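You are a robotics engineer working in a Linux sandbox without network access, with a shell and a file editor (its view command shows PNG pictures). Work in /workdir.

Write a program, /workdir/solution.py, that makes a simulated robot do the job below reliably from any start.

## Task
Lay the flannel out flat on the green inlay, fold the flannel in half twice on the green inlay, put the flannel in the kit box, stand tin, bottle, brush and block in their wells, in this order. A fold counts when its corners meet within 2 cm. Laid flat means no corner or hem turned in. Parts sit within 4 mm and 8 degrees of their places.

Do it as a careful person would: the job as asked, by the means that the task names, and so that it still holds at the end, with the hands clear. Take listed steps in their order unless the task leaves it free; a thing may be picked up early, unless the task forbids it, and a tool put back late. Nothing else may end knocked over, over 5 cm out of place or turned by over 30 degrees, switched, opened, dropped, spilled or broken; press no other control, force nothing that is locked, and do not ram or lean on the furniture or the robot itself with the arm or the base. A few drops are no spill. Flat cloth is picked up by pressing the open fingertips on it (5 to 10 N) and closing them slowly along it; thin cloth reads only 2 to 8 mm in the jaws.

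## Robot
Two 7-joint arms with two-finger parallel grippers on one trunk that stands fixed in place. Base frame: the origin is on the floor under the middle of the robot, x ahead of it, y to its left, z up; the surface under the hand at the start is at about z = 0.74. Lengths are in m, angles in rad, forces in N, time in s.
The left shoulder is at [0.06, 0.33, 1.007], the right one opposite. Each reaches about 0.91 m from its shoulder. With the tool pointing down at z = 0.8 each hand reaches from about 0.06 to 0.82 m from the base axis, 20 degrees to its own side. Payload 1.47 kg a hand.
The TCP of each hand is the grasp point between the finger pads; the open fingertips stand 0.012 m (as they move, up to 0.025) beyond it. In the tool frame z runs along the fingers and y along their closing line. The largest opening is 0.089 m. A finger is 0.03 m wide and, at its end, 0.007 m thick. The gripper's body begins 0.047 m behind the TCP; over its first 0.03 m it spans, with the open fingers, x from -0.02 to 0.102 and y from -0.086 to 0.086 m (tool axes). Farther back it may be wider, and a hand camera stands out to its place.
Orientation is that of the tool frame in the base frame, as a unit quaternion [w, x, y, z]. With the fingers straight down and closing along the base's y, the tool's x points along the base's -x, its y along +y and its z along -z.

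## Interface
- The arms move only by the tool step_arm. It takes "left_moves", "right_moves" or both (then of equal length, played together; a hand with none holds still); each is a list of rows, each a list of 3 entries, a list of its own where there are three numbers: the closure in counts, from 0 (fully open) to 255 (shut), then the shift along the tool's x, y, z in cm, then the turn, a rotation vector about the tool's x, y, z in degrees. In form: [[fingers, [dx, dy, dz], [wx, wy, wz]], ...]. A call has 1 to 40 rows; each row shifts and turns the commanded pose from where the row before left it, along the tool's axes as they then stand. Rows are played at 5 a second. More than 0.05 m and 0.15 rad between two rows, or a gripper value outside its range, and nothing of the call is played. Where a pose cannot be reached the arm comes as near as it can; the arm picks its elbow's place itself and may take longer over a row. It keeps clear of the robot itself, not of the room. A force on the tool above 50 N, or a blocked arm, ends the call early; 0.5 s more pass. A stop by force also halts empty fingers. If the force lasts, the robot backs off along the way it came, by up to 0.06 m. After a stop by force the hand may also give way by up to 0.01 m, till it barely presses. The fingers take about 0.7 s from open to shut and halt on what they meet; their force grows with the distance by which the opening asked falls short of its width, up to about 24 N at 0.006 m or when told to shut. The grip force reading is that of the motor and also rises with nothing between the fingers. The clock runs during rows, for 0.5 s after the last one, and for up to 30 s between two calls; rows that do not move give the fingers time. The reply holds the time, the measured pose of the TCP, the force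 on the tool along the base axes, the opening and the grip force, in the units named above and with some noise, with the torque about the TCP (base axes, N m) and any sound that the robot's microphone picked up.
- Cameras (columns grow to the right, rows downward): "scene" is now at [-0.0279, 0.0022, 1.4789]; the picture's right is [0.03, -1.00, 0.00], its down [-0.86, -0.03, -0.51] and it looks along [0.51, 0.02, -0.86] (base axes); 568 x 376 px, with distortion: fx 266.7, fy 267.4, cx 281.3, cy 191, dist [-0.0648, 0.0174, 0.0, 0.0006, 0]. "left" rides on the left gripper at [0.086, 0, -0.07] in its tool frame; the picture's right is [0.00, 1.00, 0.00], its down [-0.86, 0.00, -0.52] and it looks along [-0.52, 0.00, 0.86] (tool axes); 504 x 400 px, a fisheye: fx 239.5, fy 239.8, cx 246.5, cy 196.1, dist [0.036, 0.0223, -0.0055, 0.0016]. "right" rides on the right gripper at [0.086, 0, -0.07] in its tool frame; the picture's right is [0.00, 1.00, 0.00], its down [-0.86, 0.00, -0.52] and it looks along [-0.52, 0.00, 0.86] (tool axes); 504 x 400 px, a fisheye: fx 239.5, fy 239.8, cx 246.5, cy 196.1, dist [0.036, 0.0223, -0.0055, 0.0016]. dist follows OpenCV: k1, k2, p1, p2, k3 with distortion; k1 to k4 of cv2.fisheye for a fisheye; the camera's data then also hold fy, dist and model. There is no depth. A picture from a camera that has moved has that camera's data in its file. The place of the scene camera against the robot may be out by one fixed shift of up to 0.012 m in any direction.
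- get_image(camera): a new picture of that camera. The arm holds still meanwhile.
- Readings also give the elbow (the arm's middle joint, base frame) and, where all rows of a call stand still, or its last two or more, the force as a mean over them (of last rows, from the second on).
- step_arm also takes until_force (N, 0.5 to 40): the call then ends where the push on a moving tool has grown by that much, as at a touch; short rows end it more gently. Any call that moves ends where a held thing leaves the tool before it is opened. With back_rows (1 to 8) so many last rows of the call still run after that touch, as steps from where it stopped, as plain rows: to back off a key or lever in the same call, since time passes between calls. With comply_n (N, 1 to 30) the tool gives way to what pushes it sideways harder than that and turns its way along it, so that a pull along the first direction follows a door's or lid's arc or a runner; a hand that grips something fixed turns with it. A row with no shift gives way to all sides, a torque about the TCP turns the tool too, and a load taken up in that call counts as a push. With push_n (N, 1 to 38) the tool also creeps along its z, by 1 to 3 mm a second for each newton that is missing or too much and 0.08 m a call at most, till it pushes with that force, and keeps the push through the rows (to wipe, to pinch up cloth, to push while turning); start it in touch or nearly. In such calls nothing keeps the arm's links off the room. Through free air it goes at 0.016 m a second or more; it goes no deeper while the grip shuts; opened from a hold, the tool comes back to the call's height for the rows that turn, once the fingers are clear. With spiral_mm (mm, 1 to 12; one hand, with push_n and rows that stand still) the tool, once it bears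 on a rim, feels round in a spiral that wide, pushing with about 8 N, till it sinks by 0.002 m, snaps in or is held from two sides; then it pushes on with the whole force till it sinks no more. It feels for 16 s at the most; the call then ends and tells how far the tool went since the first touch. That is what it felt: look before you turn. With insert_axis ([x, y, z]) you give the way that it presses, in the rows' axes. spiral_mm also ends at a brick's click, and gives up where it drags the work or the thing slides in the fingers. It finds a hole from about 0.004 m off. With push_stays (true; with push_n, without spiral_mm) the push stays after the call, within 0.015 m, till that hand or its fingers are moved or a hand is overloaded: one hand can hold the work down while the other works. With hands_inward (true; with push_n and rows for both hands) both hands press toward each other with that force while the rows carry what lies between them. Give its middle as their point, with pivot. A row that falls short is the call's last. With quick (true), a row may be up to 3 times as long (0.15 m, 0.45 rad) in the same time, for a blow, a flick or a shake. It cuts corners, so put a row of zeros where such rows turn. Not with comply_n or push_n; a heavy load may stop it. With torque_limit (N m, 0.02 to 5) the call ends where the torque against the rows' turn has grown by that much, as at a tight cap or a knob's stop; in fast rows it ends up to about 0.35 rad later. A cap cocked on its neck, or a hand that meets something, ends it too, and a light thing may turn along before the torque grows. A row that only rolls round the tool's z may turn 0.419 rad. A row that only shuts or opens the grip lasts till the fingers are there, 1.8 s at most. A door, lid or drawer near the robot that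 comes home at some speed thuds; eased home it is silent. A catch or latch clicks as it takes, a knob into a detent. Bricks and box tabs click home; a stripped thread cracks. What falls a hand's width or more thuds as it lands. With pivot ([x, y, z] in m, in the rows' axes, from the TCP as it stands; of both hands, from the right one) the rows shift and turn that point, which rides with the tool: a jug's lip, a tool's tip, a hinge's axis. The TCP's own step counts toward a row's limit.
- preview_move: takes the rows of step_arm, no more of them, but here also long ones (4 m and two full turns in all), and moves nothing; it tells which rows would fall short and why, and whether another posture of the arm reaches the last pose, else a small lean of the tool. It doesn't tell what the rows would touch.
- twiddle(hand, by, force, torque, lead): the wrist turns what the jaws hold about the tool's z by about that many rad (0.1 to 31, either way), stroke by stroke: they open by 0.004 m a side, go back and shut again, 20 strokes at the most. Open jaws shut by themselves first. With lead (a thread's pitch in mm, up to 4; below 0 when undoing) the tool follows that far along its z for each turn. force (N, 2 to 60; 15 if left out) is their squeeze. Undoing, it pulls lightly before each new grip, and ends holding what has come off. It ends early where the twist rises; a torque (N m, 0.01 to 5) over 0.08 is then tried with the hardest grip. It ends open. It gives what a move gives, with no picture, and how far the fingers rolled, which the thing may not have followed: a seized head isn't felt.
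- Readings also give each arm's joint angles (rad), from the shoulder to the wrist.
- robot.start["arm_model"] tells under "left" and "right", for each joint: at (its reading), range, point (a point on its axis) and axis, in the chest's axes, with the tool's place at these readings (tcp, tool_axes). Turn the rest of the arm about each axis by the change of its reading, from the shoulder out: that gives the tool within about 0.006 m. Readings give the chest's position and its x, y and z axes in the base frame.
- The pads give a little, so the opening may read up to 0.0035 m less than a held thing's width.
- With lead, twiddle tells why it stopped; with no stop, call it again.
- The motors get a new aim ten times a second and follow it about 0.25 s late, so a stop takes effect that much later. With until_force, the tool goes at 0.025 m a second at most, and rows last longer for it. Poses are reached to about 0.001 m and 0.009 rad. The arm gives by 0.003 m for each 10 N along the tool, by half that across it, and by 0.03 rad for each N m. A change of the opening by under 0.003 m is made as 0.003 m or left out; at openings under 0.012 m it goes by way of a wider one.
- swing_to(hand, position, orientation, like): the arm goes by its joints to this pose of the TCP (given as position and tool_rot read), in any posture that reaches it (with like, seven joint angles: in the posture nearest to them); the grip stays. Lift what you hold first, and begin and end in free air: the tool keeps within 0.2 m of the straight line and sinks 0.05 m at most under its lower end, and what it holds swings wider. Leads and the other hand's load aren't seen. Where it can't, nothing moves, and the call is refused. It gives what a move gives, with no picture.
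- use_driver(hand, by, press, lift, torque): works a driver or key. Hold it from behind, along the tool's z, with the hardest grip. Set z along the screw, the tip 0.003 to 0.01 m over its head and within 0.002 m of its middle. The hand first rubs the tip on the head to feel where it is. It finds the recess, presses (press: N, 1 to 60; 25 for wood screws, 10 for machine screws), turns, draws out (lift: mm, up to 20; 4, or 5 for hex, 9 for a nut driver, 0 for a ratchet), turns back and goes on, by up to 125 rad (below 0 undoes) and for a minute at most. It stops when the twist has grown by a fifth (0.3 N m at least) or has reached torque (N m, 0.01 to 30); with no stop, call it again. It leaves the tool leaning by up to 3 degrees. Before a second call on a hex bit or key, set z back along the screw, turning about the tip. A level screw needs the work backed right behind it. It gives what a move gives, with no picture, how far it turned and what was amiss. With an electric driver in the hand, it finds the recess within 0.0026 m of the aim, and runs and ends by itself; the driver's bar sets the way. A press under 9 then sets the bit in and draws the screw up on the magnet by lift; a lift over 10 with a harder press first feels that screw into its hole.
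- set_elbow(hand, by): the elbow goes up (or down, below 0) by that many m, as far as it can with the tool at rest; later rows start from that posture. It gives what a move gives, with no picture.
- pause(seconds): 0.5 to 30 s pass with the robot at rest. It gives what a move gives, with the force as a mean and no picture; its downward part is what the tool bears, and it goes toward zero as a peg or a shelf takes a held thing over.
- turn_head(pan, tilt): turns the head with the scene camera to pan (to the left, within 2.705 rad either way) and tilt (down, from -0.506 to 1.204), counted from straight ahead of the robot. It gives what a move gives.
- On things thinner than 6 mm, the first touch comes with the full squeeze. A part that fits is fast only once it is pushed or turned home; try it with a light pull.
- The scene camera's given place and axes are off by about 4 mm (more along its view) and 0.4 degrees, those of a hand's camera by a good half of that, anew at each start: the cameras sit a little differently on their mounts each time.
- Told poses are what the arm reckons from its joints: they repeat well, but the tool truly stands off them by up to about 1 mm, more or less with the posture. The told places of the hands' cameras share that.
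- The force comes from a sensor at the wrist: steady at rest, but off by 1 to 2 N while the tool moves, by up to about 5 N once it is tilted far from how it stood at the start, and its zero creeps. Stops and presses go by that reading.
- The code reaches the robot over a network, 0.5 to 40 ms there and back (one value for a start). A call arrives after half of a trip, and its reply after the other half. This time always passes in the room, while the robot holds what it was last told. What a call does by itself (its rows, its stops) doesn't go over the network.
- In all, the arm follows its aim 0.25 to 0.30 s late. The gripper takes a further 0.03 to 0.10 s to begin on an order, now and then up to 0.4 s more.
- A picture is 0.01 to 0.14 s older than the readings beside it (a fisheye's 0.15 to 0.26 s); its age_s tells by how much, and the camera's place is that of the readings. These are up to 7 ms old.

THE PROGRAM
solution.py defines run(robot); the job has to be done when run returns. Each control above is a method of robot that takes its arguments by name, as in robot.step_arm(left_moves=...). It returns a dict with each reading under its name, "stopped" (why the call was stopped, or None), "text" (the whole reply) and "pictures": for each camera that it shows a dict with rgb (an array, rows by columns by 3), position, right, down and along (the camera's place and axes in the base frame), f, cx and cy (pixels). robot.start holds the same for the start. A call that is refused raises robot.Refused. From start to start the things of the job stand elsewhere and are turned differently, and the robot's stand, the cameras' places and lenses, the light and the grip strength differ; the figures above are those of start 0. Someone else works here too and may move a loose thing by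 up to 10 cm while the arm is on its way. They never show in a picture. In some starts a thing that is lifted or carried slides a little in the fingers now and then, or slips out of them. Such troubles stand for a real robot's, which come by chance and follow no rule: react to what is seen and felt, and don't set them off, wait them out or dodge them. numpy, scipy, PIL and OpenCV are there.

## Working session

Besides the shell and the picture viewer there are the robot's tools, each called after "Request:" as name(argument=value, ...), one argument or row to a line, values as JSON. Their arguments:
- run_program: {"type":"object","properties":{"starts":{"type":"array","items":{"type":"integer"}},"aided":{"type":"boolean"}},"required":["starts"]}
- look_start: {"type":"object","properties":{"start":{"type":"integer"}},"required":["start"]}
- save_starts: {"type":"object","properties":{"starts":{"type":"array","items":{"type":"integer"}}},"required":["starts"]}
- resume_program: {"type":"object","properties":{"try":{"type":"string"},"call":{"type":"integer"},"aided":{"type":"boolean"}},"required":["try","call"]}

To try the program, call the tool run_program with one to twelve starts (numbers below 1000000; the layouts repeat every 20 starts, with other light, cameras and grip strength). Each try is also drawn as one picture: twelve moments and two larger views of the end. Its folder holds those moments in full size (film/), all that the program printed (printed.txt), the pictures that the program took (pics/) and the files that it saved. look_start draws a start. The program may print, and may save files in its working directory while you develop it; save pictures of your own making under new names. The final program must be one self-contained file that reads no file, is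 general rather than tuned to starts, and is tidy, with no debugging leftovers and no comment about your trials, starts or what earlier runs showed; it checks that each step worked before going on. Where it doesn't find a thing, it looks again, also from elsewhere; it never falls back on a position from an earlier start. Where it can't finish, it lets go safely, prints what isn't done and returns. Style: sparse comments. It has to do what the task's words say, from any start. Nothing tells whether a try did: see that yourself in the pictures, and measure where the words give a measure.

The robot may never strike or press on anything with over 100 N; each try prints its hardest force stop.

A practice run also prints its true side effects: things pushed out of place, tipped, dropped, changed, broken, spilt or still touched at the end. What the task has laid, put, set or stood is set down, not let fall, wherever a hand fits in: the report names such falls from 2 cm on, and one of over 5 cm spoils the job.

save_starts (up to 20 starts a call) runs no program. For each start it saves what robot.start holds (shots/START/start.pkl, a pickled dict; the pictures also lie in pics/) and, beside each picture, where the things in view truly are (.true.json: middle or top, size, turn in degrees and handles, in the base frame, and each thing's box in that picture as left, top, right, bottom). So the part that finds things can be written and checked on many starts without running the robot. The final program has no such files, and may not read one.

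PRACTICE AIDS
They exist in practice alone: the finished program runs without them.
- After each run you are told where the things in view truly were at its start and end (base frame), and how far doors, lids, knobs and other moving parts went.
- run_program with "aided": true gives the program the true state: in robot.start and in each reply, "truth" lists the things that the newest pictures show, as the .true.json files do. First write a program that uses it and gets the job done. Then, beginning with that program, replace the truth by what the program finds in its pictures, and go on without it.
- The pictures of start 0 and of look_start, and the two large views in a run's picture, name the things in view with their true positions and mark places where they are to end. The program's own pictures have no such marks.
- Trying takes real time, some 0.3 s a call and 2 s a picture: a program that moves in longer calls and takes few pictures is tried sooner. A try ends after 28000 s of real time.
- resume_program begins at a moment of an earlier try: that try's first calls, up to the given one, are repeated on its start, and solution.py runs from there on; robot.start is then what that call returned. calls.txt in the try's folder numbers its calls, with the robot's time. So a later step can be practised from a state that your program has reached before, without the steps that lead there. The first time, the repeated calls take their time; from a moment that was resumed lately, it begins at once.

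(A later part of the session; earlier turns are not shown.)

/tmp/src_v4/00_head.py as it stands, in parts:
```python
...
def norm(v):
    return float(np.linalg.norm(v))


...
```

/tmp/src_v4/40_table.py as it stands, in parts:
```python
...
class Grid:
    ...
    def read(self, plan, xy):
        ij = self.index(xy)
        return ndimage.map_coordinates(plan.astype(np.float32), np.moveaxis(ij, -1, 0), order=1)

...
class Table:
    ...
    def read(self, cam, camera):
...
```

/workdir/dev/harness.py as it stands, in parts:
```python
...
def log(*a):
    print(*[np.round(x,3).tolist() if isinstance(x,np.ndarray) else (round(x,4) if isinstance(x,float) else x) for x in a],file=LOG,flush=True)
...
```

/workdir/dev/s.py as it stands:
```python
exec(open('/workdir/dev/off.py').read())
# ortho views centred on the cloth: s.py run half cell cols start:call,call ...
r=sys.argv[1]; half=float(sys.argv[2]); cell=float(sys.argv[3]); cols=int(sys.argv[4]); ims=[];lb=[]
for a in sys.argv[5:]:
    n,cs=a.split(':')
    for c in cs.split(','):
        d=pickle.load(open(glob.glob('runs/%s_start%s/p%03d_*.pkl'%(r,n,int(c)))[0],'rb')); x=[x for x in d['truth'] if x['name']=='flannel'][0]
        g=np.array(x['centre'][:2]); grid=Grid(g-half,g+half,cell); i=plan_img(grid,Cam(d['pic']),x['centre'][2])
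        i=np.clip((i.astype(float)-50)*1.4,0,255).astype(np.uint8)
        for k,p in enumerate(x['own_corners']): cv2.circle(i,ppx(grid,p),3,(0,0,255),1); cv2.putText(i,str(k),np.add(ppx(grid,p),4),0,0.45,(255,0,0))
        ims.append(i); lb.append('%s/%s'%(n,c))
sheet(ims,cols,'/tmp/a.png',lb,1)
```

View /tmp/a.png

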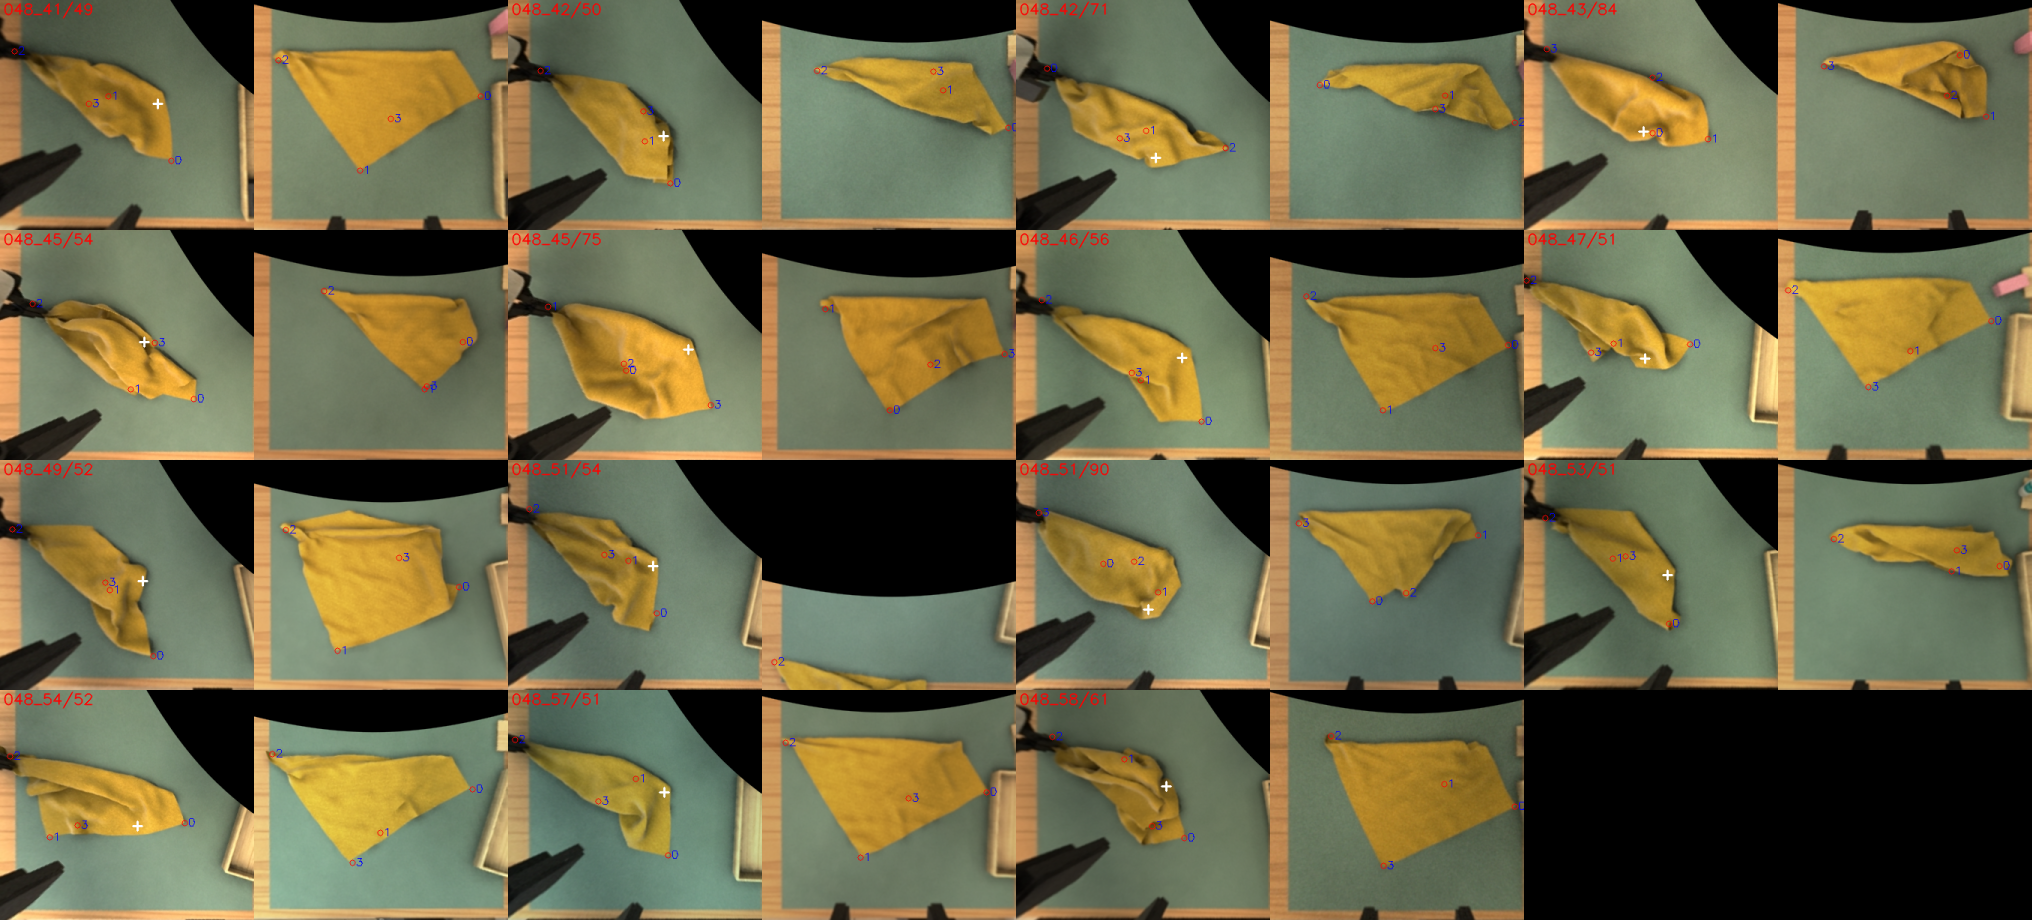

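```bash
cd /workdir && cat > /tmp/f2.py <<'EOF'
import pickle,glob,numpy as np,re
for d in sorted(glob.glob('runs/04[78]_*')+glob.glob('runs/021_*')+glob.glob('runs/03[67]_*')):
    last={}
    for f in sorted(glob.glob(d+'/p*.pkl')):
        if 'state' in f or 'pics' in f: continue
        p=pickle.load(open(f,'rb')); t=p['truth'] or []
        for x in t:
            if 'centre' not in x or x['name'] in('flannel','purple t-shirt'): continue
            c=np.array(x['centre']); n=x['name']
            if n=='kit box' and n in last and np.linalg.norm(c-last[n][0])>0.02: print(d[5:],n,last[n][1],last[n][2],'->',f.split('/')[-1],p['last'].get('t'),np.round(c-last[n][0],3))
            last[n]=(c,f.split('/')[-1],p['last'].get('t'))
EOF
python /tmp/f2.py; cat src/72_scene.py; sed -n 60,110p src/60_box.py
```

```text
047_start29 kit box p068_close.pkl 122.2 -> p079_over.pkl 148.4 [-0.059 -0.036  0.   ]
047_start34 kit box p107_close.pkl 201.9 -> p114_cone.pkl 230.5 [-0.021 -0.09   0.   ]
class Scene:
    """What is known of the box and the four things, kept up by the right hand's camera."""

    LOOKOUTS = [(-0.02, -0.36, 0.42, 0), (0.12, -0.2, 0.32, 30), (0.1, -0.46, 0.32, 0), (-0.12, -0.2, 0.34, 60),
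                (0.02, 0.0, 0.34, 30), (-0.1, -0.45, 0.34, 90), (0.05, 0.12, 0.3, 60), (0.2, -0.34, 0.26, 0)]

    def __init__(self, table):
        self.table, self.rig = table, table.rig
        self.box = None
        self.things = {}
        self.stowed = []

    def survey(self, wanted=()):
        """Look over the table, from more and more places until the box and the wanted things show."""
        cams, box, things = [], None, {}
        for dx, dy, height, heading in self.LOOKOUTS:
            cam = self.table.view('right', self.table.mid + (dx, dy), height, heading)
            if cam is None:
                continue
            cams.append(cam)
            box = box or self.spot_box(cam)
            if len(cams) < 3:
                continue
            for kind in KINDS:
                if kind.name not in things and kind.name not in self.stowed:
                    thing = locate(self.table, cams, kind)
                    if thing:
                        things[kind.name] = thing
            if box and all(name in things for name in wanted):
                break
        if box is None:
            raise Trouble('the kit box is not to be seen')
        self.box, self.things = box, things

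    def find_box(self):
        """Check from above that the box stands where it stood, else look for it anew."""
        self.table.park('left')
        cam = self.table.view('right', self.box.mid, 0.3, self.rig.azimuth('right', self.box.mid))
        box = cam and self.spot_box(cam)
        if box and norm(box.mid - self.box.mid) < 0.01:
            self.box = box
        else:
            self.survey()

    def spot_box(self, cam):
        box = Box.search(self.table, cam)
        return box if box and box.refine(cam, self.empty_wells()) else None

    def empty_wells(self):
        return [name for name in Box.WELLS if name not in self.stowed]

    def around(self, xy):
        """Close pictures of a place from three sides."""
        cams = []
        azimuth = self.rig.azimuth('right', xy)
        offsets = [-115, 0, 115]
        if wrap(aim_of(self.rig.axes('right'))[0] - azimuth) > 0:
            offsets.reverse()
        for offset in offsets:
            heading = azimuth + offset
            p = at(xy + 0.025 * toward(heading), self.table.z + 0.125)
            try:
                pose = self.rig.reach('right', lambda R: p, heading)
            except Unreachable:
                continue
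            if self.rig.fly({'right': [(*pose, 0.0887)]}):
                cams.append(self.table.look('right'))
        return cams

    def inspect(self, kind):
        """A thing's pose from close by."""
        for _ in range(4):
            known = self.things.get(kind.name)
            if known:
                thing = locate(self.table, self.around(known.mid[:2]), kind, known.mid)
                if thing:
                    self.things[kind.name] = thing
                    if norm(thing.mid - known.mid) < 0.03:
                        return thing
                    continue
            self.survey([kind.name])
        raise Trouble('the %s is not to be found' % kind.name)

    def study_box(self, *wells):
        """Fit the box from close pictures around some of its wells, and give the pictures."""
        for _ in range(3):
            spot = np.mean([self.box.well(name) for name in wells], 0)
            cams = self.around(spot)
            fits = [Box(self.box.mid, self.box.yaw, self.box.z) for _ in cams]
            fits = [box for box, cam in zip(fits, cams) if box.refine(cam, self.empty_wells())]
            if len(fits) >= 2 and np.ptp([box.well(wells[-1]) for box in fits], axis=0).max() < 0.005:
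                self.box = Box(np.mean([box.mid for box in fits], 0), np.mean([box.yaw for box in fits]), self.box.z)
                return cams
            if fits and not self.empty_wells():
                return cams
            self.survey()
        raise Trouble('the wells are not to be seen')

    def seat(self, kind, yaw=0.0):
        """A thing's pose when it stands in its well."""
        z = self.table.z + Box.FLOOR + kind.length / 2
        return Thing(kind, at(self.box.well(kind.name), z), spin(self.box.yaw + yaw))

    def in_well(self, thing):
        off = thing.mid - self.seat(thing.kind).mid
        return thing.match > 0.45 and norm(off[:2]) < 0.008 and abs(off[2]) < 0.007 and thing.tilt < 9

    def is_seated(self, kind, cams):
        seat = self.seat(kind.sunk(Box.INSERT - Box.FLOOR))
        return self.in_well(seat.fitted([Peep(cam, seat.kind, seat.mid, 0.002) for cam in cams], 10, 0.1))

    def distance(self, points, skip=None):
        """From points to the box and to the things that stand about."""
        things = [thing for name, thing in self.things.items() if name != skip]
        things += [self.seat(kind) for kind in KINDS if kind.name in self.stowed]
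        return np.min([solid.distance(points) for solid in [self.box, *things]], 0)

    def clearance(self, hand, q, opening, skip=None, held=None):
        """The least gap from an arm, and from what it holds, to the things on the table and to the table."""
        p, R = self.rig.chain[hand].frames(q)[:2]
        points, radii = (part[2:] for part in self.rig.balls(hand, q, opening))
        gap = np.min(points[:, 2] - radii) - self.table.z
        fingers = finger_balls(opening)
        fine = np.vstack([fingers, [(0.102, y, -0.047, 0.002) for y in (-0.025, 0.025)]])
        if held:
            skin = held.kind.skin @ held.axes.T + held.mid
            fine = np.vstack([fine, np.c_[skin, np.zeros(len(skin))]])
            gap = min(gap, np.min((p + skin @ R.T)[:, 2]) - self.table.z)
        points, radii = np.vstack([points, p + fine[:, :3] @ R.T]), np.r_[radii, fine[:, 3]]
        return min(gap, np.min(self.distance(points, skip) - radii))


        def rectangle(mid, half, n):
            sides = [(toward(a), across(toward(a))) for a in (0, 90, 180, 270)]
            points = [mid + out * half + s * run * half for out, run in sides for s in np.linspace(-0.75, 0.75, n)]
            return np.array(points), np.repeat([out for out, _ in sides], n, 0)

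        rays = np.array([toward(a) for a in range(0, 360, 10)])
        edges = {name: ((u, self.ROW) + radius * rays, rays) for name, (u, radius) in self.WELLS.items()}
        u, half = self.WELLS['block']
        edges['block'] = rectangle(np.array([u, self.ROW]), half, 9)
        edges['insert'] = rectangle(np.array([0, self.ROW]), np.array([0.1, 0.033]), 16)
        return edges

    def refine(self, cam, empty):
        """Fit the box to the edges of its insert and of the empty wells; tells whether the fit is good."""
        light = cv2.GaussianBlur(cam.rgb.mean(-1), (0, 0), 0.6)
        edges = {name: edge for name, edge in self.edges().items() if name == 'insert' or name in empty}
        names = np.concatenate([[name] * len(points) for name, (points, _) in edges.items()])
        points, normals = (np.vstack(part) for part in zip(*edges.values()))
        outline = names == 'insert'
        swing = np.sum(normals * ((points - (0, self.ROW)) @ [[0, 1], [-1, 0]]), 1)
        rates = np.c_[normals, swing, outline, ~outline]  # per shift, turn, and blur of the two kinds of edge
        damping = np.diag([0.01, 0.01, 1e-5, 1.0, 1.0])
        for reach, outline_weight in ((0.009, 1.0), (0.005, 1.0), (0.003, 0.3), (0.0025, 0.15)):
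            steps = np.arange(-reach, reach + 1e-6, 0.00025)
            lines = self.world(points[:, None] + steps[:, None] * normals[:, None])
            lines = np.dstack([lines, np.full(lines.shape[:2], self.z + self.INSERT)])
            profile = cam.sample(light, lines)
            slope = ndimage.gaussian_filter1d(profile, 2.0, axis=1, order=1, mode='nearest') / 0.25
            slope /= profile.min(1, keepdims=True) + 10
            peak = slope.argmax(1)
            inner = lines[np.arange(len(peak)), np.maximum(peak - 8, 0)]
            found = (slope.max(1) > np.where(outline, 0.15, 0.04)) & (peak > 1) & (peak < len(steps) - 2)
            found &= (cam.sample(cam.level, inner) < 0.7) & (cam.sample(cam.hidden, lines, 1.0).max(1) == 0)
            found &= outline | (cam.sample(cam.level, lines[:, -1]) < 0.6)
            hides_face = (normals[:, 1] < -0.9) & (self.local(cam.pos)[1] < 0.05)
            found &= ~(outline & hides_face)
            if found.sum() < 20:
                return False
            weight = np.where(outline, outline_weight, 1.0) * found
            shift = np.zeros(5)
            for _ in range(8):
                w = weight / np.hypot(1, (steps[peak] - rates @ shift) / (0.2 * reach)) ** 2
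                shift = np.linalg.solve((rates.T * w) @ rates + damping, (rates.T * w) @ steps[peak])
            row = self.world(shift[:2] + (0, self.ROW))
            self.yaw += np.degrees(shift[2])
            self.mid = row - self.ROW * toward(self.yaw + 90)
        good = found & (np.abs(steps[peak] - rates @ shift) < np.where(outline, 0.0015, 0.0007))
        self.seen = {name: good[names == name].mean() for name in edges}
        return max(self.seen.values()) > (0.45 if empty else 0.3) and self.seen['insert'] > 0.2
```

```bash
cd /workdir && for d in runs/048_*; do python - $d <<'EOF'
import sys,re
L=open(sys.argv[1]+'/log.txt').read().split('\n'); tot=0; pic=0; t=0; cal=0
for l in L:
    m=re.match(r'# (\d+) (\w+) .*?t=(\S+) \((\d+)\)',l)
    if m:
        tot+=int(m[4]); pic+=int(m[4])*(m[2]=='get_image')
        if m[3]!='None': t=float(m[3])
        if int(m[1])<=38: cal+=int(m[4])
print(sys.argv[1],[l for l in L if l.startswith('END')],'calls',tot,'pics',pic,'cal',cal,'robot t',t)
EOF
done; nproc; sed -n '/def calibrate/,$p' src/40_table.py
```

```text
runs/048_start41 ['END 159 2058'] calls 2048 pics 81 cal 128 robot t 320.2
runs/048_start42 ['END 116 1558'] calls 1555 pics 68 cal 123 robot t 238.8
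runs/048_start43 ['END 167 1845'] calls 1834 pics 63 cal 133 robot t 320.2
runs/048_start45 ['END 133 1509'] calls 1498 pics 75 cal 127 robot t 277.7
runs/048_start46 ['END 194 1984'] calls 1963 pics 104 cal 133 robot t 383.8
runs/048_start47 ['END 171 2018'] calls 2009 pics 80 cal 128 robot t 335.7
runs/048_start49 ['END 155 1455'] calls 1441 pics 88 cal 128 robot t 286.2
runs/048_start51 ['END 138 1804'] calls 1799 pics 75 cal 126 robot t 284.6
runs/048_start53 ['END 121 1706'] calls 1696 pics 55 cal 123 robot t 258.3
runs/048_start54 ['END 179 2228'] calls 2224 pics 89 cal 125 robot t 372.7
runs/048_start57 ['END 157 1961'] calls 1921 pics 73 cal 127 robot t 333.5
runs/048_start58 ['END 212 2193'] calls 2179 pics 113 cal 129 robot t 406.5
2
    def calibrate(self):
        cams = []
        self.park()
        for hand in HANDS:
            middle, corner = self.mid + (-0.05, SIDES[hand] * 0.06), self.mid + (-0.2, SIDES[hand] * 0.19)
            az = self.rig.azimuth(hand, corner)
            views = [(middle, 0.42, 0), (middle, 0.42, -90), *[(corner, 0.23, az + a) for a in (-140, -50, 45, 135)],
                     (middle, 0.42, 90)]
            cams += [(hand, cam) for cam in (self.view(hand, *view) for view in views) if cam]
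            self.park(hand)
        self.fit_mounts(cams)
```

```bash
cd /workdir && python dev/s.py 048 0.2 0.0011 5 46:68,83,125,139,149 49:78,96,124,136,148 45:87,101,110,124 58:98
```

```text
(no output)
```

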